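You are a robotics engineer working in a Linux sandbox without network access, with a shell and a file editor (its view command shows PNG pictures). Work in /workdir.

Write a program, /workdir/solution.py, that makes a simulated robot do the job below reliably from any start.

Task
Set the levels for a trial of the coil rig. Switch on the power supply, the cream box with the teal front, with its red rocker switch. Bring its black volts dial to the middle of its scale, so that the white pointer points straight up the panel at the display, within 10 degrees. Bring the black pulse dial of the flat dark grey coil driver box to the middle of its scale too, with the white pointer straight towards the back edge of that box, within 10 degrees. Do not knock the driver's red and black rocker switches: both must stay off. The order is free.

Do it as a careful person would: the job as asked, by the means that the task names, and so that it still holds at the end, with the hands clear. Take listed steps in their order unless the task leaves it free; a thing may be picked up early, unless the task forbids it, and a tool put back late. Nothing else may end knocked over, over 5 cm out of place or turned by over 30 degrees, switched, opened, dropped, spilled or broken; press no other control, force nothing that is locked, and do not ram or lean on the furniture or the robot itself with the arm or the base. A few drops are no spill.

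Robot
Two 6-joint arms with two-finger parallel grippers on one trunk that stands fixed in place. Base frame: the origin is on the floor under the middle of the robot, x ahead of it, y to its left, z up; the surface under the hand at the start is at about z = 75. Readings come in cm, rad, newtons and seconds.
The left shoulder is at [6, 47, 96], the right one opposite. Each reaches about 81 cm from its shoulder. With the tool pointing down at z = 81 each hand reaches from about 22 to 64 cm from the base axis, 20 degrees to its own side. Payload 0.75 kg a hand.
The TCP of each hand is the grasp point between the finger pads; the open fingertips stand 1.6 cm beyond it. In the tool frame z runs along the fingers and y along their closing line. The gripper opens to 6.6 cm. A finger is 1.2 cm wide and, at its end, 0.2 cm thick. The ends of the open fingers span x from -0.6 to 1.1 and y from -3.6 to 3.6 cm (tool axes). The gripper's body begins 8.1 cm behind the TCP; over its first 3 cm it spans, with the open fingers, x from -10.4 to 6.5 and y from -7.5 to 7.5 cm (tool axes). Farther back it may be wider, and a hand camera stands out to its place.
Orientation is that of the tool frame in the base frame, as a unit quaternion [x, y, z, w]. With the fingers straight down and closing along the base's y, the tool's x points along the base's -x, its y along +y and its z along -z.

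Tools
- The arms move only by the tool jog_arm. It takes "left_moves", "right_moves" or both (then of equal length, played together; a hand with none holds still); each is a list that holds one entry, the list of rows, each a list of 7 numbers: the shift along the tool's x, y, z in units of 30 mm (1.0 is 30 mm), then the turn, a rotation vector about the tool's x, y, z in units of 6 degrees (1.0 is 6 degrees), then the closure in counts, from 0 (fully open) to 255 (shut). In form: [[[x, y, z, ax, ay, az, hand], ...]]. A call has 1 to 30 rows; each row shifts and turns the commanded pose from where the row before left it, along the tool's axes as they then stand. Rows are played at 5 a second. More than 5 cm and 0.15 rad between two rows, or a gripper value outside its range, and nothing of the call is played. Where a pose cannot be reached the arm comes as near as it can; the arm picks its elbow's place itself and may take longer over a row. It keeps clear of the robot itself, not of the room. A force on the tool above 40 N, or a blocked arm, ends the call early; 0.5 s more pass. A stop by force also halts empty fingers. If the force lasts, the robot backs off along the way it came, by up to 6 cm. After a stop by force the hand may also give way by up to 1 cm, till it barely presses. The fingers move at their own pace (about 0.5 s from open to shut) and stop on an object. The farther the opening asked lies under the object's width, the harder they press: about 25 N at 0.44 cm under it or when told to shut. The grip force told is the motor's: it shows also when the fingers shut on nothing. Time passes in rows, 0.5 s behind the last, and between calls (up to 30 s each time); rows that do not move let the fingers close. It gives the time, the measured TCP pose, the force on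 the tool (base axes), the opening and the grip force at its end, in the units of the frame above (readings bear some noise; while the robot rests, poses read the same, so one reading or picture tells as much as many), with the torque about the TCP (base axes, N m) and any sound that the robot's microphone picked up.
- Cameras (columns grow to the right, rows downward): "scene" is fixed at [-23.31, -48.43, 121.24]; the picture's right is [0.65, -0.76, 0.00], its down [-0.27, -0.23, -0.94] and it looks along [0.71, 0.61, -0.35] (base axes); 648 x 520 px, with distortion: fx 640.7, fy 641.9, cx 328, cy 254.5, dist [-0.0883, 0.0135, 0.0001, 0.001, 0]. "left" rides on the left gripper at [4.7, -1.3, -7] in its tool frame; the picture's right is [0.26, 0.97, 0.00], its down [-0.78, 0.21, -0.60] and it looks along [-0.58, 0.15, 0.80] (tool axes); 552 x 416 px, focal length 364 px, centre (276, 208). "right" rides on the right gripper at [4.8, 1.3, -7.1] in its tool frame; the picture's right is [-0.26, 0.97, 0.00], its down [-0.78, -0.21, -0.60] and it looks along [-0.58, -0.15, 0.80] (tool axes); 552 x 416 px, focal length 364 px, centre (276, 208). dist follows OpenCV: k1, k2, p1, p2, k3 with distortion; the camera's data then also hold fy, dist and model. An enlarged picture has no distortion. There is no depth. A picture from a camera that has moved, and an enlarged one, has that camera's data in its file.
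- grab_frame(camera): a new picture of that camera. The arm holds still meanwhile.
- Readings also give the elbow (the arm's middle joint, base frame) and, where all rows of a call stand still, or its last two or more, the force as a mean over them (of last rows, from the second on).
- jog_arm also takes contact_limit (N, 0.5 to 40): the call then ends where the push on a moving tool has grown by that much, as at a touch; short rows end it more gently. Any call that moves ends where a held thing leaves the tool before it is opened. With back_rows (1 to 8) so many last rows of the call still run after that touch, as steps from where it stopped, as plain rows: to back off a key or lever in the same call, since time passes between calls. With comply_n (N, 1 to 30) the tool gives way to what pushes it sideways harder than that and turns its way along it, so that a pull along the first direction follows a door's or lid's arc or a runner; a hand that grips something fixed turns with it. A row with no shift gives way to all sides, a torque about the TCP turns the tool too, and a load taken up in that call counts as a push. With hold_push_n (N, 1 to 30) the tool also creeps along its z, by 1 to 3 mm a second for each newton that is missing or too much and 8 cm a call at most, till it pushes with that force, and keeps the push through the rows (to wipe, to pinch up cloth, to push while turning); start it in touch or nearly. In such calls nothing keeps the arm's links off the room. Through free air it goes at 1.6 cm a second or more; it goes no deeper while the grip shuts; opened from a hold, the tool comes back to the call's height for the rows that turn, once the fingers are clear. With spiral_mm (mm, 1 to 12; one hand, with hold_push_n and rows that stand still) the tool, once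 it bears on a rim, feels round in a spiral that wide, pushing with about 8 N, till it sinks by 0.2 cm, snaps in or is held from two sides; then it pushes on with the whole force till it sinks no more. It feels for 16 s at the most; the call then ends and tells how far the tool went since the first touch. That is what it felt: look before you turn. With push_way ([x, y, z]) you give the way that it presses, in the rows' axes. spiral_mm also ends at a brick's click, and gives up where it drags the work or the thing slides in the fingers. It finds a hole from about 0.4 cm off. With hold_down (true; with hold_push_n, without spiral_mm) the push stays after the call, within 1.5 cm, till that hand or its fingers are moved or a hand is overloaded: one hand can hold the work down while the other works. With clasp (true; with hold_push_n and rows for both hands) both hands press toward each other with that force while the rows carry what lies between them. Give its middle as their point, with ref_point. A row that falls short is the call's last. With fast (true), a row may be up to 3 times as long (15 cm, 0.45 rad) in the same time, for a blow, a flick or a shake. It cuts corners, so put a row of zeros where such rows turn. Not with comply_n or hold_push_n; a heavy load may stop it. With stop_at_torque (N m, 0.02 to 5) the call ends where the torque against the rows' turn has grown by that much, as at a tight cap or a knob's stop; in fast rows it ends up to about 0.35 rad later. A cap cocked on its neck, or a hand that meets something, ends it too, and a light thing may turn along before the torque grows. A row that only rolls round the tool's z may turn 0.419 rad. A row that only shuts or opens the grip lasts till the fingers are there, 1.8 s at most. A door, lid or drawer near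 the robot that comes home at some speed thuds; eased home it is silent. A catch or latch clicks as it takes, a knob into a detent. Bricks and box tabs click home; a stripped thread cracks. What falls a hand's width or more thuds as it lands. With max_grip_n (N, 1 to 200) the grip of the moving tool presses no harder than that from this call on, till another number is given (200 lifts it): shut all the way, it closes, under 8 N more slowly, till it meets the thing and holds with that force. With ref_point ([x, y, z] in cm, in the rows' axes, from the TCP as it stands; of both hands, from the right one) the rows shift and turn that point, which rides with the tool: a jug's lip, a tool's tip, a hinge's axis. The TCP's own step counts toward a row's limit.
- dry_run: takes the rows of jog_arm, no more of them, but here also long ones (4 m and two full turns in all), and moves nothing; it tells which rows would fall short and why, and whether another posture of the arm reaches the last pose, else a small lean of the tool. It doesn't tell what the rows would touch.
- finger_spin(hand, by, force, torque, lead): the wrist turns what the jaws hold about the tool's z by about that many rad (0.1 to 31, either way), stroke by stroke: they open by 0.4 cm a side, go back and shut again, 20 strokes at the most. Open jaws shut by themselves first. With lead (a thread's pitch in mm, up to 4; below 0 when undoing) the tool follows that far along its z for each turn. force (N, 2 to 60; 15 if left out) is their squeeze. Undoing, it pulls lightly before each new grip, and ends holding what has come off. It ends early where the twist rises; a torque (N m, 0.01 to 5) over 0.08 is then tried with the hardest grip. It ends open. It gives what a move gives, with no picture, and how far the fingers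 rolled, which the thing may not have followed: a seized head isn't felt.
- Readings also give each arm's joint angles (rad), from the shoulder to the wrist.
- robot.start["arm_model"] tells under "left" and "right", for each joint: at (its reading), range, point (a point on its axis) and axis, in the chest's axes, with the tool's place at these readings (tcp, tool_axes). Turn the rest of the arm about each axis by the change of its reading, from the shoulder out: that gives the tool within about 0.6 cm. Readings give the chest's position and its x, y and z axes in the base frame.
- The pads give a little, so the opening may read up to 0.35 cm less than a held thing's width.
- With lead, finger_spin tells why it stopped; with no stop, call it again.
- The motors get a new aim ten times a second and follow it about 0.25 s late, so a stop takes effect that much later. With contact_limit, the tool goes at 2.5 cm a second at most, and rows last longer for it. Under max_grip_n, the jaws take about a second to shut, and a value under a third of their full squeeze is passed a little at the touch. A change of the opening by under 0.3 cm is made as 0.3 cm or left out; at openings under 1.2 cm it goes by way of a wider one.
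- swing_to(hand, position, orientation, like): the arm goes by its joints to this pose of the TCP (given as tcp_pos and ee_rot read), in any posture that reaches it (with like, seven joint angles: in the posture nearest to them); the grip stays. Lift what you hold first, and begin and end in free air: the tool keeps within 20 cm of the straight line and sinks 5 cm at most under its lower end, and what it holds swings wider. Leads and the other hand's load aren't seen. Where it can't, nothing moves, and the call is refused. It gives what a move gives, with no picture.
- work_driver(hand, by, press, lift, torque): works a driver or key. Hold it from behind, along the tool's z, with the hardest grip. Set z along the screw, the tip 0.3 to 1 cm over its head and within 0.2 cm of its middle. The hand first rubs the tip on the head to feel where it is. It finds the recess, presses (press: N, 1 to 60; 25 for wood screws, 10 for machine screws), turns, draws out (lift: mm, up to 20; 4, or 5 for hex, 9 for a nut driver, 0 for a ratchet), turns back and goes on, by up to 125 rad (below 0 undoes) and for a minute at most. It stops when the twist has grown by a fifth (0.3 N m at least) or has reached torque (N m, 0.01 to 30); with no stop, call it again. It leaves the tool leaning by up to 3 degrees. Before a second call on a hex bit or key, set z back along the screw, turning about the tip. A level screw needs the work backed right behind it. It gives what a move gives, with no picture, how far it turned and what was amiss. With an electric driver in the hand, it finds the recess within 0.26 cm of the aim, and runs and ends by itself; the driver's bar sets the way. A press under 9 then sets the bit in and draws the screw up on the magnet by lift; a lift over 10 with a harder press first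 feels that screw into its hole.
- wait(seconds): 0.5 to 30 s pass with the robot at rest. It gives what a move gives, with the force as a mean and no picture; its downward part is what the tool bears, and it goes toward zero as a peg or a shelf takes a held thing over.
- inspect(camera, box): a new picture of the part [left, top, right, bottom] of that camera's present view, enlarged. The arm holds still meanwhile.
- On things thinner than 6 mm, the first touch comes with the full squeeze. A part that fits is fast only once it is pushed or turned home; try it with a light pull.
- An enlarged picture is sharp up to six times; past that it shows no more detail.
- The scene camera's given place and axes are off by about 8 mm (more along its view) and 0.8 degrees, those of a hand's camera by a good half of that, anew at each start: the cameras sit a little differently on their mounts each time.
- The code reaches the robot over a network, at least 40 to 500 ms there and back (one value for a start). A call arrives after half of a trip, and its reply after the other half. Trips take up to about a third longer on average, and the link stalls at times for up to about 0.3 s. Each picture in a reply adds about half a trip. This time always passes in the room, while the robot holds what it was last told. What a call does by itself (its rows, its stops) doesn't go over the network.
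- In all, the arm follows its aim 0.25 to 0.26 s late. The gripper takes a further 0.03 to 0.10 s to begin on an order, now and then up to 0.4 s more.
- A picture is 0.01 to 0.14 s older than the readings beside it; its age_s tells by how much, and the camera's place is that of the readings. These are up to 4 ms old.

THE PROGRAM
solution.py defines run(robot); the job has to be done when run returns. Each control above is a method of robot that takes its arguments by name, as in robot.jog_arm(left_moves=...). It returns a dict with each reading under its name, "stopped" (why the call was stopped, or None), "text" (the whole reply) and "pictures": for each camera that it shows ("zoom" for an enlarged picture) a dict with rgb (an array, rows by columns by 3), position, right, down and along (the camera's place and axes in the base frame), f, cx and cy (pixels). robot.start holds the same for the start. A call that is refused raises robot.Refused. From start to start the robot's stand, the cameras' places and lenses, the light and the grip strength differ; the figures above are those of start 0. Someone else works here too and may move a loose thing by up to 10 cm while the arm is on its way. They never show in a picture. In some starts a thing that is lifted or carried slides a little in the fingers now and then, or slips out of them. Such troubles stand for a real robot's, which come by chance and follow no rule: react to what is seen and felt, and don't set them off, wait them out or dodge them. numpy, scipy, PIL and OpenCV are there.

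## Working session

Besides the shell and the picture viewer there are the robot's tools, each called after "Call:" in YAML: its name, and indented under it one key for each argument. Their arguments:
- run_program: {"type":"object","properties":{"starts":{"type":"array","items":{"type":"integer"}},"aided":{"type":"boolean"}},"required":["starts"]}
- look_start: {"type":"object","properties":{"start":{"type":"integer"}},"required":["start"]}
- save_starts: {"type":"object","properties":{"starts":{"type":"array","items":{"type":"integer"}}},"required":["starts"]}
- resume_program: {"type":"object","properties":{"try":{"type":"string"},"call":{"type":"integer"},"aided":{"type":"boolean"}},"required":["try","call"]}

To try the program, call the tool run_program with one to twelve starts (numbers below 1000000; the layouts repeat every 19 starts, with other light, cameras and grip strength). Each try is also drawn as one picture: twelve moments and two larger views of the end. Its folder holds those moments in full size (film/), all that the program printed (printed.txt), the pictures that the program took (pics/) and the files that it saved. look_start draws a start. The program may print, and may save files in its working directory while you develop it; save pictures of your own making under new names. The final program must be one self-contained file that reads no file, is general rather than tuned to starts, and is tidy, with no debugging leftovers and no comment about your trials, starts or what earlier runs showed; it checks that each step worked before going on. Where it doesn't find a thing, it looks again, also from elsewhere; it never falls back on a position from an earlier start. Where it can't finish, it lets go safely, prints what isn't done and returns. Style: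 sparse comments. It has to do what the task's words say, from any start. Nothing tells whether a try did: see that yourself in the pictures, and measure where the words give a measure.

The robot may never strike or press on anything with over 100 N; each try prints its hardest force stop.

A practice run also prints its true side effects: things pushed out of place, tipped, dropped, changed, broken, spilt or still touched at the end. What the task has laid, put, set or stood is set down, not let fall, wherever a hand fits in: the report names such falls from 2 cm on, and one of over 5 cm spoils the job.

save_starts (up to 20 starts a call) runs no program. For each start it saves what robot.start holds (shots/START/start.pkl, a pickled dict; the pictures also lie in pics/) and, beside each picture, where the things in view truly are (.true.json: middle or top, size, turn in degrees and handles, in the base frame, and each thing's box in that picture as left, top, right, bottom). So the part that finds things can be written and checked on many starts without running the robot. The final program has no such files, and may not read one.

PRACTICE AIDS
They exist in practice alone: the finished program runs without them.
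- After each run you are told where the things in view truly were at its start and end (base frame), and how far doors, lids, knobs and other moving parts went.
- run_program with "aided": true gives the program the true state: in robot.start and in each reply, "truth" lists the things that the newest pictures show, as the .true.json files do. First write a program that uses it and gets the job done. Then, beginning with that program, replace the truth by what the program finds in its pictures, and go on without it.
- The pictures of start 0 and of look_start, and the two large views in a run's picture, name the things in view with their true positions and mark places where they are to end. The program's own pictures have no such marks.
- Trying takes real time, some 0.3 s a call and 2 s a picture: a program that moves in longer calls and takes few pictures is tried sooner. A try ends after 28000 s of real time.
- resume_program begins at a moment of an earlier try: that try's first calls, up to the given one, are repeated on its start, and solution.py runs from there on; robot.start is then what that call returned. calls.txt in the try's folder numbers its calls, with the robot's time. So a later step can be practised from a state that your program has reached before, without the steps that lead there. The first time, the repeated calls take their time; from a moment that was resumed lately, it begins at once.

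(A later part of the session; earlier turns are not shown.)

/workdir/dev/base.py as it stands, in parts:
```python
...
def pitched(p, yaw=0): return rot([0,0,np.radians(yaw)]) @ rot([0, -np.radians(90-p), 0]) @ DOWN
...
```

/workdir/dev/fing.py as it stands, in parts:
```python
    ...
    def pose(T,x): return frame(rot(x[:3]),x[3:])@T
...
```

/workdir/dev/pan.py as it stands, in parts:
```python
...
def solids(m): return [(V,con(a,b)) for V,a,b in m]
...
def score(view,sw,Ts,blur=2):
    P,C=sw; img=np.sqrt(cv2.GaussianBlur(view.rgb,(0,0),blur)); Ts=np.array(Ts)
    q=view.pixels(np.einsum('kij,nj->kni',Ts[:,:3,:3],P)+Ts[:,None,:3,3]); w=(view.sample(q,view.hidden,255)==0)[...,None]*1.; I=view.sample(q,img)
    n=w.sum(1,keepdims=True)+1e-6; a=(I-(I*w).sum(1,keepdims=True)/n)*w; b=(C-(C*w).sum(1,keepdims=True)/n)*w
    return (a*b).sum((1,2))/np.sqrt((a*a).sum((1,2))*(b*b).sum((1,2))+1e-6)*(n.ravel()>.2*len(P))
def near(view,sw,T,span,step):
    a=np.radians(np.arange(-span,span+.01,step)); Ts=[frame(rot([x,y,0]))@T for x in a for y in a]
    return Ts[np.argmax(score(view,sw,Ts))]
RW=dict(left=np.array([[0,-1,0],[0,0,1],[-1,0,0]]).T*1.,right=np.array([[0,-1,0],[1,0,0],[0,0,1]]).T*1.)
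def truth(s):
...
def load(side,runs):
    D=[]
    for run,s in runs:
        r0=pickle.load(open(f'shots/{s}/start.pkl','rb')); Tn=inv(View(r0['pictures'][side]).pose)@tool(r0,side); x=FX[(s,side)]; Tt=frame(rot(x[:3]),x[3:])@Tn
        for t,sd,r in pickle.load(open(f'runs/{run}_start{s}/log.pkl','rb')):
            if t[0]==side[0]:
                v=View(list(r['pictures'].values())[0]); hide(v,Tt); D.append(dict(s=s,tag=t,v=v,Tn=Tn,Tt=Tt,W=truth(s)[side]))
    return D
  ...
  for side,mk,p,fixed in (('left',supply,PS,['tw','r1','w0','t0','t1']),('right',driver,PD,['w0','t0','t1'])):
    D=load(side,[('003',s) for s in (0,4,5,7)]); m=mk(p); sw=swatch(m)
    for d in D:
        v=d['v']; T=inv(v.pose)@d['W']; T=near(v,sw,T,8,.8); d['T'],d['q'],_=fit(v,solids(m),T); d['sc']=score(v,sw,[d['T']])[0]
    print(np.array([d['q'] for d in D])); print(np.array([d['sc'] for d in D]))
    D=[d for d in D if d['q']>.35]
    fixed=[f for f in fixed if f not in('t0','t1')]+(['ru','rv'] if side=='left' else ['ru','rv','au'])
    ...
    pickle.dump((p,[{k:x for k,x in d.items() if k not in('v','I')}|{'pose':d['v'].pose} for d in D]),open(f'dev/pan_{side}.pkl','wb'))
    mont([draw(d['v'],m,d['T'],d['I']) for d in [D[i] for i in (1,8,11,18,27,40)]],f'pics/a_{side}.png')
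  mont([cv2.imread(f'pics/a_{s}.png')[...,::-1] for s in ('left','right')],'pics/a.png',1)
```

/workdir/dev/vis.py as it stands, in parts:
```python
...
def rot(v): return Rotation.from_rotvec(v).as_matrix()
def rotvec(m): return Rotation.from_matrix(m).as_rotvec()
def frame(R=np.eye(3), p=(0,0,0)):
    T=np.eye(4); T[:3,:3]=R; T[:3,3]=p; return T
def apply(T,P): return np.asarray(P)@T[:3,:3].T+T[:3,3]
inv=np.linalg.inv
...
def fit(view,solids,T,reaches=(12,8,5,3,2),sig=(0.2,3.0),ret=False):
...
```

View /workdir/pics/a.png

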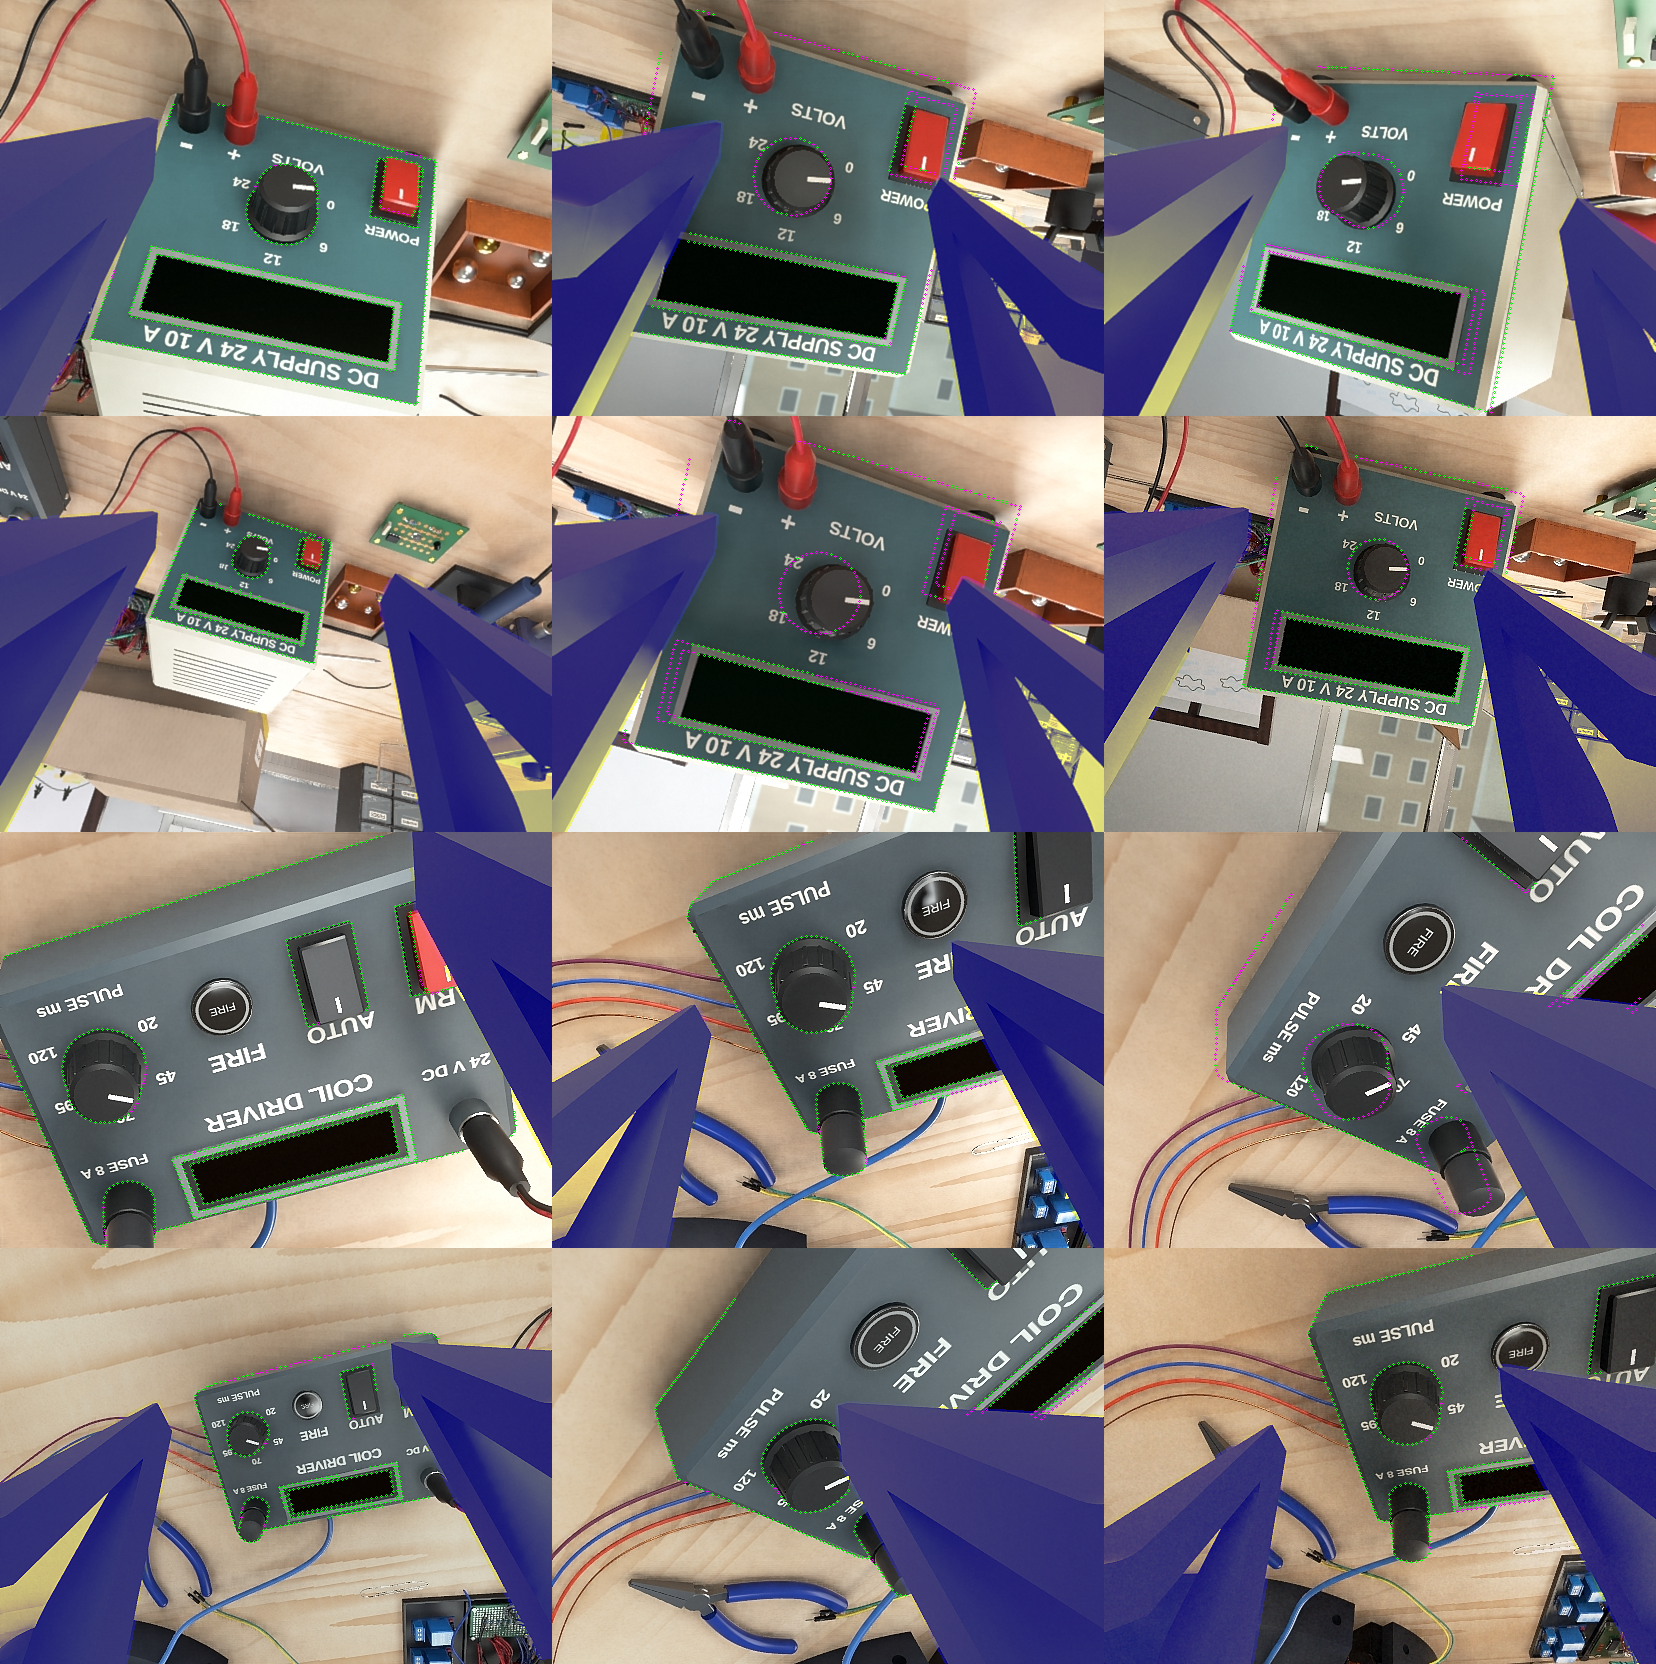

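```bash
cd /workdir; cat > dev/kin.py <<'E'
import sys,pickle; sys.path.insert(0,'dev')
from vis import *
np.set_printoptions(precision=2,suppress=True,linewidth=170)
for side in ('left','right'):
    p,D=pickle.load(open(f'dev/pan_{side}.pkl','rb'))
    print(side,'true-minus-read: tcp (cm), rot (deg); [zoom-vs-plain tcp diff]')
    prev=None
    for d in D:
        true=d['W']@inv(d['T'])@d['Tt']; read=d['pose']@d['Tn']
        e=np.r_[true[:3,3]-read[:3,3],np.degrees(rotvec(true[:3,:3]@read[:3,:3].T))]
        if d['tag'].endswith('z'):
            if prev is not None: print(d['s'],d['tag'],e,np.round(np.abs(e-prev)[:3].max(),2),np.round(np.abs(e-prev)[3:].max(),1),round(d['q'],2))
        prev=e
E
python3 dev/kin.py
```

```text
left true-minus-read: tcp (cm), rot (deg); [zoom-vs-plain tcp diff]
0 l0z [-0.41 -0.12 -0.11 -1.76  1.79 -0.05] 0.04 0.1 0.97
0 l1z [-0.4   0.23 -0.46 -0.8   2.01  0.6 ] 0.04 0.0 0.98
0 l2z [ 0.03  0.7  -0.87 -0.33 -0.92 -0.2 ] 0.03 0.2 0.71
0 l3z [ 0.97  1.16 -1.06  0.44 -6.57 -2.47] 0.38 2.3 0.64
0 l4z [ 0.36  1.06 -0.64  0.56 -2.37 -2.42] 0.25 1.6 0.61
0 l5z [ 0.08 -0.46 -0.88 -1.12 -3.53  4.46] 0.11 0.7 0.64
0 l6z [-0.27  0.34 -1.29 -0.9  -4.09  0.08] 0.86 5.9 0.7
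0 l7z [-0.37  0.16 -0.52 -1.08  2.2   0.23] 0.01 0.1 0.97
0 l8z [-0.37 -0.15 -0.06 -2.13  1.17 -0.14] 0.02 0.0 0.96
4 l0z [-0.47 -0.8   0.13 -4.27 -0.09  1.  ] 0.05 0.1 0.97
4 l1z [-0.92 -0.68 -0.34 -3.99  1.87 -0.02] 0.04 0.0 0.98
4 l2z [-0.28  0.1  -1.26 -3.08 -2.93 -2.55] 0.75 5.3 0.67
4 l3z [-0.2  -0.65 -1.   -3.86 -3.44 -0.17] 0.01 0.1 0.66
4 l4z [-0.16  0.39 -0.69 -2.11 -2.55 -4.65] 0.52 2.5 0.51
4 l5z [-1.1  -0.64 -1.51 -1.89 -1.15  4.86] 0.9 3.9 0.6
4 l6z [-0.75 -0.7  -1.16 -4.08 -4.23 -0.17] 0.91 5.8 0.71
4 l7z [-0.62  0.31 -0.72 -3.78 -1.96 -4.68] 0.59 3.8 0.62
4 l8z [-0.31 -0.68  0.23 -3.99 -0.86  1.27] 0.02 0.0 0.95
5 l0z [-0.24 -0.77  0.16 -0.31 -1.21 -3.  ] 0.03 0.1 0.97
5 l1z [-0.64 -1.05  0.07  0.42 -0.1  -3.25] 0.03 0.1 0.98
5 l2z [-0.14 -0.55 -0.68  1.38 -4.57 -5.24] 0.08 0.6 0.71
5 l3z [-0.21 -0.69 -0.37  1.35 -3.96 -4.8 ] 0.06 0.3 0.72
5 l4z [-0.11 -1.13 -0.28  0.95 -4.56 -3.3 ] 0.01 0.1 0.72
5 l5z [-1.13 -0.99 -0.31  1.62  0.34 -1.62] 0.29 1.0 0.67
5 l6z [-0.51 -0.87 -0.72  0.66 -5.66 -2.8 ] 0.02 0.1 0.67
5 l7z [-0.49  0.12  0.27  0.16  0.46 -6.93] 0.07 0.4 0.72
5 l8z [-0.2  -0.62  0.12 -0.19 -1.53 -2.74] 0.01 0.0 0.86
7 l0z [ 0.11  0.35 -0.17  0.5   1.37 -1.55] 0.08 0.2 0.97
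7 l1z [ 0.32  0.63 -0.23  1.58  0.86 -0.26] 0.05 0.2 0.97
7 l2z [ 0.35  0.73 -0.18  1.72  0.87  0.14] 0.07 0.1 0.98
7 l3z [ 0.36  0.75 -0.18  1.69  0.81  0.06] 0.02 0.0 0.97
7 l4z [ 0.38  0.74 -0.18  1.65  0.8   0.03] 0.04 0.0 0.96
7 l5z [ 0.64  0.51  0.09  0.76 -0.87 -0.24] 0.02 0.1 0.93
7 l6z [ 0.27  0.7  -0.24  1.46  0.9  -0.36] 0.03 0.1 0.98
7 l7z [ 0.24  0.55 -0.28  1.34  1.89 -0.56] 0.08 0.2 0.96
7 l8z [ 0.05  0.29 -0.09 -0.12  1.37 -2.03] 0.02 0.0 0.96
right true-minus-read: tcp (cm), rot (deg); [zoom-vs-plain tcp diff]
0 r0z [-0.44  0.32  0.2   3.56  1.99 -3.57] 0.02 0.0 0.97
0 r1z [-0.22  0.05  0.35  3.52  1.57 -2.65] 0.04 0.1 0.89
0 r2z [-0.28  0.2   0.11  3.65  1.44 -4.27] 0.02 0.1 0.95
0 r3z [-0.22  0.14  0.07  3.66  1.26 -4.49] 0.02 0.0 0.97
0 r4z [-0.19  0.11  0.06  3.48  1.13 -4.65] 0.01 0.0 0.94
0 r5z [-0.56  0.21 -0.55  1.63 -1.3  -2.36] 0.43 2.8 0.47
0 r6z [-0.14  0.01  0.11  3.65  1.57 -4.7 ] 0.0 0.1 0.84
0 r7z [-0.34 -0.46 -0.36  3.22  2.31 -4.84] 0.05 0.1 0.82
4 r0z [-0.07 -0.01  0.04  1.16  0.54 -0.45] 0.04 0.1 0.97
4 r1z [ 0.01 -0.02  0.09  1.2   0.43 -0.09] 0.03 0.1 0.93
4 r2z [-0.1  -0.04 -0.02  0.96  0.58 -0.82] 0.01 0.0 0.88
4 r3z [-0.07 -0.11 -0.02  1.01  0.58 -0.84] 0.02 0.0 0.9
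4 r4z [-0.08 -0.1  -0.02  0.99  0.56 -0.89] 0.01 0.0 0.91
4 r5z [-0.16 -0.12 -0.14  0.85  0.57 -0.69] 0.02 0.1 0.9
4 r6z [-0.03 -0.19 -0.01  1.05  0.54 -0.94] 0.05 0.2 0.82
4 r7z [-0.11 -0.34 -0.19  0.68  1.16 -1.09] 0.0 0.0 0.79
5 r0z [ 0.14 -0.46 -0.01 -2.04  0.86  1.46] 0.03 0.0 0.98
5 r1z [-1.25 -0.92 -1.58 -3.89  5.43  1.05] 0.23 0.6 0.85
5 r2z [ 0.29 -0.2   0.14 -1.9   0.65  1.56] 0.2 0.3 0.97
5 r3z [ 0.06 -0.29 -0.08 -2.19  1.16  1.62] 0.02 0.1 0.93
5 r4z [ 0.05 -0.25 -0.07 -2.16  1.23  1.67] 0.01 0.1 0.92
5 r5z [ 0.27 -0.35 -0.04 -2.47  0.69  1.41] 0.02 0.2 0.87
5 r6z [-0.16  0.27 -0.54 -3.11 -0.41  0.92] 0.62 1.4 0.64
5 r7z [ 0.66 -0.29  0.07 -2.59 -0.35  0.78] 0.02 0.1 0.8
7 r1z [ -0.59  -0.35  -0.93  13.97 -15.25   2.15] 2.14 9.9 0.55
7 r4z [ 0.29  0.19 -0.94  2.29 -3.87 -4.  ] 0.58 4.5 0.45
7 r5z [-0.1   0.39 -1.05  2.54  1.92 -4.55] 0.43 3.1 0.42
```

```bash
cd /workdir; python3 - <<'E'
s=open('dev/pan.py').read()
s=s.replace("RW=dict(","""def climb(view,sw,T,ang,pos,n=10):
    rng=np.random.default_rng(0); mean=np.zeros(6); cov=np.diag(np.repeat([np.radians(ang),pos],3)**2)
    def poses(d):
        Ts=np.tile(T,(len(d),1,1)); Ts[:,:3,:3]=rot(d[:,:3])@T[:3,:3]; Ts[:,:3,3]+=d[:,3:]; return Ts
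    pix=view.f/T[2,3]
    for k in range(n):
        d=rng.multivariate_normal(mean,cov,150); s=score(view,sw,poses(d),max(1,pix*(.3 if k<4 else .1)))
        el=d[np.argsort(s)[-20:]]; mean=el.mean(0); cov=.7*np.cov(el.T)+.3*cov
    return poses(mean[None])[0]
RW=dict(""")
s=s.replace("T=inv(v.pose)@d['W']; T=near(v,sw,T,8,.8);","T=d['Tt']@inv(v.pose@d['Tn'])@d['W']; T=climb(v,sw,T,3,.8,12);")
s=s.replace("fit(v,solids(m),T); d['sc']","fit(v,solids(m),T,(8,6,4,3,2)); d['sc']")
s=s.replace("D=[d for d in D if d['q']>.35]","D=[d for d in D if d['q']>.6]")
s=s.replace("    D=load(side","    p.update(pickle.load(open(f'dev/pan_{side}.pkl','rb'))[0])\n    D=load(side")
s=s.replace("print(np.array([d['q'] for d in D])); print(np.array([d['sc'] for d in D]))","print([(d['s'],d['tag'],round(float(d['q']),2),round(float(d['sc']),2)) for d in D if d['q']<.8])")
s=s.replace("(1,8,11,18,27,40)]]","np.argsort([d['q'] for d in D])[:3]]]")
open('dev/pan.py','w').write(s)
E
export OMP_NUM_THREADS=1 OPENBLAS_NUM_THREADS=1; time python3 dev/pan.py;  python3 dev/kin.py | grep -E "^(0|4|7) [lr][1-8]"
```

```text
[]
5 0.16817308506003315 0.967568313152261
4 0.13726322595952922 0.9693857723080426
3 0.12697084409840897 0.9677132866639349
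3 0.12118517045961141 0.9669376014266793
2 0.11551793565462276 0.9674817084568118
2 0.11198487055031592 0.9662913951176196
{'t0': -6.08, 't1': 5.29, 't2': -4.77, 't3': 6.69, 'tw': 0.0, 'b0': -5.1, 'b1': 4.31, 'b2': 2.79, 'b3': 5.62, 'bw': 0.15, 'g0': -4.85, 'g1': 4.05, 'g2': 3.05, 'g3': 5.36, 'gw': 0.11, 'fu': 1.01, 'fv': 1.56, 'fw': 0.05, 'hw': 0.67, 'hl': 1.2, 'top': 0.81, 'r0': 1.39, 'w0': 0.2, 'r1': 1.3, 'r2': 1.1, 'w2': 1.76, 'ru': -4.5, 'rv': -2.5}
[(0, 'r5', 0.57, 0.63), (0, 'r5z', 0.48, 0.62), (4, 'r7z', 0.79, 0.69), (5, 'r1z', 0.23, 0.24), (5, 'r5', 0.65, 0.73), (5, 'r5z', 0.57, 0.73), (5, 'r6z', 0.57, 0.67), (7, 'r1z', 0.25, 0.58), (7, 'r5z', 0.63, 0.78), (7, 'r6z', 0.61, 0.61), (7, 'r7', 0.29, 0.3), (7, 'r7z', 0.2, 0.34)]
5 0.16036986066211512 0.8705146376511417
4 0.15256190343913545 0.8859702373936512
3 0.14402708941315723 0.8976385280807538
3 0.14081924081686026 0.896726953450486
2 0.1313165839964654 0.900812743121396
2 0.1280675613130171 0.9004097881977173
{'t0': -13.0, 't1': 3.0, 't2': -3.4, 't3': 7.6, 'ch': 0.32, 'tw': -3.93, 'b0': -9.33, 'b1': -1.08, 'b2': 4.38, 'b3': 7.13, 'bw': 0.12, 'i0': -9.09, 'i1': -1.33, 'i2': 4.53, 'i3': 6.86, 'g0': -8.8, 'g1': -1.6, 'g2': 4.78, 'g3': 6.66, 'gw': 0.03, 'fu': 1.01, 'fv': 1.56, 'fw': 0.1, 'hw': 0.65, 'hl': 1.24, 'top': 0.87, 'r0': 1.39, 'w0': 0.2, 'r2': 1.12, 'w2': 1.74, 'ru': -11.2, 'au': -7.8, 'rv': -0.9, 'fr': 0.95, 'frw': 0.15, 'fiu': -4.3, 'ur': 0.94, 'uw': 0.6, 'ur2': 0.77, 'uw2': 3.21}
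0 l1z [-0.46  0.23 -0.45 -0.79  1.95  0.58] 0.04 0.0 0.98
0 l2z [-0.42  0.41 -0.5  -0.57  1.91  0.81] 0.01 0.0 0.99
0 l3z [-0.4   0.41 -0.5  -0.65  1.8   0.77] 0.01 0.0 0.99
0 l4z [-0.39  0.41 -0.47 -0.69  1.76  0.7 ] 0.01 0.0 0.98
0 l5z [-0.24  0.59 -0.25 -0.19  1.22  1.15] 0.02 0.0 0.97
0 l6z [-0.47  0.26 -0.41 -0.9   1.82  0.5 ] 0.0 0.1 0.98
0 l7z [-0.43  0.14 -0.51 -1.07  2.17  0.19] 0.01 0.1 0.97
0 l8z [-0.41 -0.16 -0.02 -2.11  1.17 -0.13] 0.02 0.0 0.85
4 l1z [-0.98 -0.68 -0.33 -3.98  1.81 -0.03] 0.04 0.1 0.98
4 l2z [-1.05 -0.51 -0.5  -3.71  2.33 -0.08] 0.01 0.1 0.99
4 l3z [-1.01 -0.56 -0.47 -3.8   2.14 -0.21] 0.01 0.0 0.98
4 l4z [-1.   -0.55 -0.43 -3.81  2.01 -0.29] 0.0 0.0 0.97
4 l5z [-1.5   0.52 -0.67 -0.81  4.22  1.3 ] 0.01 0.0 0.96
4 l6z [-0.95 -0.67 -0.25 -4.09  1.55 -0.14] 0.01 0.0 0.97
4 l7z [-0.52 -0.79 -0.29 -4.04  0.57 -0.33] 0.02 0.0 0.97
4 l8z [-0.35 -0.69  0.27 -3.97 -0.87  1.28] 0.02 0.0 0.85
7 l1z [ 0.26  0.63 -0.22  1.59  0.8  -0.28] 0.05 0.2 0.98
7 l2z [ 0.31  0.73 -0.18  1.74  0.8   0.11] 0.07 0.1 0.99
7 l3z [ 0.32  0.75 -0.18  1.7   0.74  0.04] 0.02 0.0 0.98
7 l4z [ 0.34  0.74 -0.18  1.66  0.74 -0.02] 0.04 0.0 0.98
7 l5z [ 0.6   0.54  0.09  0.78 -0.94 -0.24] 0.02 0.1 0.95
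7 l6z [ 0.22  0.69 -0.23  1.48  0.85 -0.35] 0.03 0.1 0.97
7 l7z [ 0.19  0.53 -0.27  1.35  1.87 -0.59] 0.07 0.2 0.96
7 l8z [ 0.01  0.28 -0.05 -0.1   1.36 -2.02] 0.02 0.0 0.84
0 r1z [-0.24  0.06  0.35  3.49  1.51 -2.66] 0.03 0.1 0.89
0 r2z [-0.29  0.2   0.12  3.65  1.4  -4.26] 0.02 0.0 0.94
0 r3z [-0.22  0.14  0.08  3.65  1.22 -4.49] 0.02 0.0 0.97
0 r4z [-0.19  0.11  0.07  3.51  1.09 -4.65] 0.01 0.0 0.93
0 r6z [-0.16  0.01  0.12  3.63  1.47 -4.7 ] 0.0 0.1 0.83
0 r7z [-0.36 -0.47 -0.37  3.26  2.22 -4.79] 0.04 0.1 0.81
4 r1z [ 0.01 -0.02  0.1   1.2   0.44 -0.09] 0.04 0.1 0.87
4 r2z [-0.12 -0.05 -0.02  0.98  0.49 -0.8 ] 0.01 0.1 0.88
4 r3z [-0.09 -0.11 -0.02  1.01  0.48 -0.83] 0.02 0.0 0.91
4 r4z [-0.1  -0.1  -0.01  1.    0.46 -0.88] 0.01 0.0 0.91
4 r5z [-0.16 -0.12 -0.14  0.9   0.54 -0.7 ] 0.02 0.1 0.89
4 r6z [-0.05 -0.18 -0.02  1.02  0.42 -0.94] 0.04 0.2 0.82
4 r7z [-0.13 -0.35 -0.2   0.69  1.05 -1.06] 0.01 0.0 0.79
7 r2z [-1.26 -0.5  -0.44  8.57  4.04 -5.4 ] 0.33 0.5 0.9
7 r3z [-0.32 -0.3   0.41  9.24  2.2  -5.63] 0.03 0.1 0.88
7 r4z [-0.25 -0.38  0.42  9.18  2.02 -5.85] 0.03 0.0 0.88
7 r5z [-0.9  -0.4  -0.2   8.54  4.1  -5.56] 0.02 0.1 0.88
7 r6z [ 0.18 -0.24 -0.2   8.51  0.71 -6.65] 0.68 1.3 0.67
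real	4m27.601s
user	4m30.647s
sys	0m5.096s
```

```bash
cd /workdir; cat > dev/lag.py <<'E'
import sys,pickle,re; sys.path.insert(0,'dev')
from vis import *
from base import pitched
np.set_printoptions(precision=1,suppress=True,linewidth=170)
J6=[0,1,3,4,5,6]
class Kin:
    def __init__(s,r,side):
        m=r['arm_model'][side]; s.at=np.array(m['at'])[J6]; s.pt=np.array(m['point'])[J6]+[0,0,96]; s.ax=np.array(m['axis'])[J6]; s.T=frame(np.array(m['tool_axes']).T,np.add(m['tcp'],[0,0,96]))
    def fk(s,q):
        T=np.eye(4); A=[];P=[]
        for a,p,d in zip(s.ax,s.pt,q-s.at):
            A.append(T[:3,:3]@a); P.append(apply(T,p)); R=rot(a*d); T=T@frame(R,p-R@p)
        T=T@s.T; A=np.array(A); return T,np.r_[np.cross(A,T[:3,3]-np.array(P)).T,A.T]
    def ik(s,G,q):
        for _ in range(60):
            T,J=s.fk(q); e=np.r_[G[:3,3]-T[:3,3],rotvec(G[:3,:3]@T[:3,:3].T)]; d=np.linalg.lstsq(J,e,rcond=None)[0]; q=q+d*min(1,.2/max(np.abs(d).max(),1e-9))
        return q
if __name__=='__main__':
  for s in (0,4):
    r0=pickle.load(open(f'shots/{s}/start.pkl','rb')); K=Kin(r0,'left'); q=K.at.copy(); py=[(90,0)]+[(115,0)]*6+[(90,0)]+[(65,0),(42,0),(35,0),(35,0),(35,0),(40,-35),(42,0),(42,20),(72,0),(90,0)]
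    rows=[l for l in open(f'runs/003_start{s}/printed.txt') if l.startswith('left')]
    for l,(p,y) in zip(rows,py):
        c,e,re_=[np.array(x.split(),float) for x in re.findall(r'\[([^\]]*)\]',l)[:3]]
        G=frame(pitched(p,y),c); qc=K.ik(G,q); qm=K.ik(frame(rot(np.radians(re_))@G[:3,:3],c+e),qc)
        print(s,'q',np.degrees(qc).round(),'dq',np.degrees(qc-q),'lag',np.array2string(np.degrees(qm-qc),precision=2)); q=qc
E
python3 dev/lag.py
```

```text
0 q [54. 22. 81.  0. 77. 54.] dq [10.2  1.6  3.9  0.1 -6.3 10.2] lag [-0.21 -0.49 -0.97  0.06  0.8  -0.11]
0 q [46. 41. 74. 18. 83. 41.] dq [ -7.6  19.1  -7.   17.9   6.  -12.7] lag [ 0.29 -0.88  0.65 -0.66 -0.37  0.47]
0 q [46. 41. 74. 18. 83. 41.] dq [ 0.  0. -0.  0.  0.  0.] lag [ 0.25 -0.83  0.63 -0.52 -0.38  0.38]
0 q [46. 41. 74. 18. 83. 41.] dq [-0. -0.  0. -0. -0. -0.] lag [ 0.15 -0.8   0.57 -0.35 -0.35  0.  ]
0 q [46. 41. 74. 18. 83. 41.] dq [ 0.  0.  0.  0. -0. -0.] lag [ 0.11 -0.46  0.28 -0.18 -0.05  0.07]
0 q [46. 41. 74. 18. 83. 41.] dq [-0.  0. -0. -0.  0. -0.] lag [ 0.1  -0.44  0.23 -0.19 -0.03  0.07]
0 q [46. 41. 74. 18. 83. 41.] dq [ 0.  0. -0.  0.  0.  0.] lag [ 0.1  -0.4   0.18 -0.19 -0.02  0.07]
0 q [55. 26. 79.  0. 76. 55.] dq [  9.1 -15.    4.3 -17.9  -7.5  14.1] lag [-0.24  1.4  -0.21  0.13  0.01 -0.16]
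0 q [ 66.  21.  91. -26.  60.  78.] dq [ 10.6  -4.5  12.  -26.4 -15.5  22.3] lag [-0.22  1.4  -0.44  0.32  0.44 -0.15]
0 q [ 72.  33.  99. -64.  52. 116.] dq [  5.8  11.7   8.4 -37.8  -8.5  38.2] lag [-0.33 -0.85 -0.16  0.15 -0.12 -0.07]
0 q [ 69.  40.  97. -77.  52. 125.] dq [ -3.    6.9  -2.4 -12.6  -0.    9.3] lag [ 0.11 -0.92  0.63  0.33  0.05 -0.46]
0 q [ 66.  42.  94. -78.  50. 123.] dq [-2.9  1.9 -2.8 -1.1 -1.8 -1.7] lag [ 0.02 -0.89  0.77 -0.08  0.32  0.28]
0 q [ 64.  43.  92. -78.  49. 122.] dq [-1.7  1.3 -1.9 -0.5 -1.  -1.2] lag [ 0.03 -0.87  0.63  0.14  0.31  0.05]
0 q [  52.   23.  123. -139.   20.  151.] dq [-12.3 -20.   31.2 -60.4 -29.2  29.1] lag [ 0.36  1.28 -0.63  1.64  0.38 -1.12]
0 q [ 67.  35.  95. -65.  49. 111.] dq [ 15.1  11.9 -28.   74.1  29.6 -39.8] lag [-0.15 -0.69  0.68 -0.81 -0.15  0.41]
0 q [ 70.  50.  66. -51.  73. 109.] dq [  2.9  14.8 -29.2  13.6  23.9  -2. ] lag [-0.04 -0.69  0.91 -0.79 -0.27  0.34]
0 q [ 56.  33.  72. -16.  66.  61.] dq [-14.2 -17.2   6.2  34.8  -7.2 -48.5] lag [ 0.26  1.6   0.86 -0.49 -0.5   0.37]
0 q [52. 29. 70.  0. 81. 52.] dq [-3.2 -4.  -2.  16.2 15.5 -8.6] lag [ 0.3   1.8   0.18 -0.59 -0.27  0.63]
4 q [54. 22. 81.  0. 77. 54.] dq [ 2.7  8.3 -2.7  0.1 -6.4  2.8] lag [-0.23 -1.05  1.16 -0.16 -0.09 -0.2 ]
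4 q [46. 41. 74. 18. 83. 41.] dq [ -7.6  19.1  -7.   17.9   6.1 -12.7] lag [ 0.14 -0.83  0.76 -0.31 -0.68  0.03]
4 q [46. 41. 74. 18. 83. 41.] dq [ 0. -0. -0. -0.  0.  0.] lag [ 0.07 -0.55  0.43 -0.08 -0.35  0.07]
4 q [46. 41. 74. 18. 83. 41.] dq [-0.  0.  0.  0. -0. -0.] lag [ 0.06 -0.44  0.19 -0.1  -0.07  0.11]
4 q [46. 41. 74. 18. 83. 41.] dq [ 0. -0.  0.  0.  0.  0.] lag [ 0.05 -0.38  0.07 -0.12 -0.    0.01]
4 q [46. 41. 74. 18. 83. 41.] dq [-0.  0. -0.  0. -0.  0.] lag [ 0.03 -0.35  0.01 -0.06  0.12 -0.  ]
4 q [46. 41. 74. 18. 83. 41.] dq [ 0.  0. -0. -0.  0.  0.] lag [ 0.05 -0.39  0.08 -0.11 -0.16 -0.  ]
4 q [55. 26. 79.  0. 76. 55.] dq [  9.1 -15.    4.3 -17.9  -7.5  14.1] lag [-0.3   1.4  -0.1   0.07 -0.   -0.09]
4 q [ 55.  30.  75. -23.  61.  64.] dq [ -0.1   4.7  -3.2 -23.3 -14.3   8.9] lag [-0.09 -0.61  0.52  0.63  0.43 -0.44]
4 q [ 60.  39.  87. -63.  46. 104.] dq [  5.    8.5  11.8 -40.2 -15.2  39.5] lag [-0.34 -0.78 -0.5   0.78  0.33 -0.56]
4 q [ 58.  46.  83. -76.  45. 113.] dq [ -2.5   7.2  -4.1 -13.   -0.7   9.6] lag [-0.03 -0.66  0.72  0.21  0.22 -0.02]
4 q [ 55.  49.  79. -76.  44. 110.] dq [-2.4  2.8 -4.7  0.8 -1.4 -3.2] lag [ 0.1  -0.52  0.42  0.15  0.21 -0.17]
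4 q [ 54.  51.  75. -75.  43. 108.] dq [-1.4  1.8 -3.1  0.8 -0.7 -2.2] lag [ 0.05 -0.54  0.47  0.09  0.16 -0.13]
4 q [  41.   31.  106. -150.    9.  154.] dq [-13.3 -19.5  31.  -75.1 -34.6  46. ] lag [ 0.19  1.68 -0.59  0.27  0.3   0.73]
4 q [ 56.  42.  81. -61.  45.  97.] dq [ 15.6  11.  -25.8  88.7  36.  -56.5] lag [-0.12 -0.36  0.35 -0.26 -0.22  0.3 ]
4 q [ 60.  60.  45. -50.  73.  95.] dq [  4.3  18.  -35.9  11.3  28.2  -2.3] lag [-0.32 -0.16 -0.08  0.03 -0.24 -0.29]
4 q [ 47.  49.  43. -13.  76.  49.] dq [-13.3 -11.8  -1.6  36.5   3.3 -46.2] lag [ 0.24  2.06  0.46 -0.46 -0.25  0.52]
4 q [52. 29. 70.  0. 81. 52.] dq [  5.2 -20.1  27.1  13.5   5.1   3.4] lag [-0.34  1.76 -0.48 -0.3  -0.34 -0.18]
```

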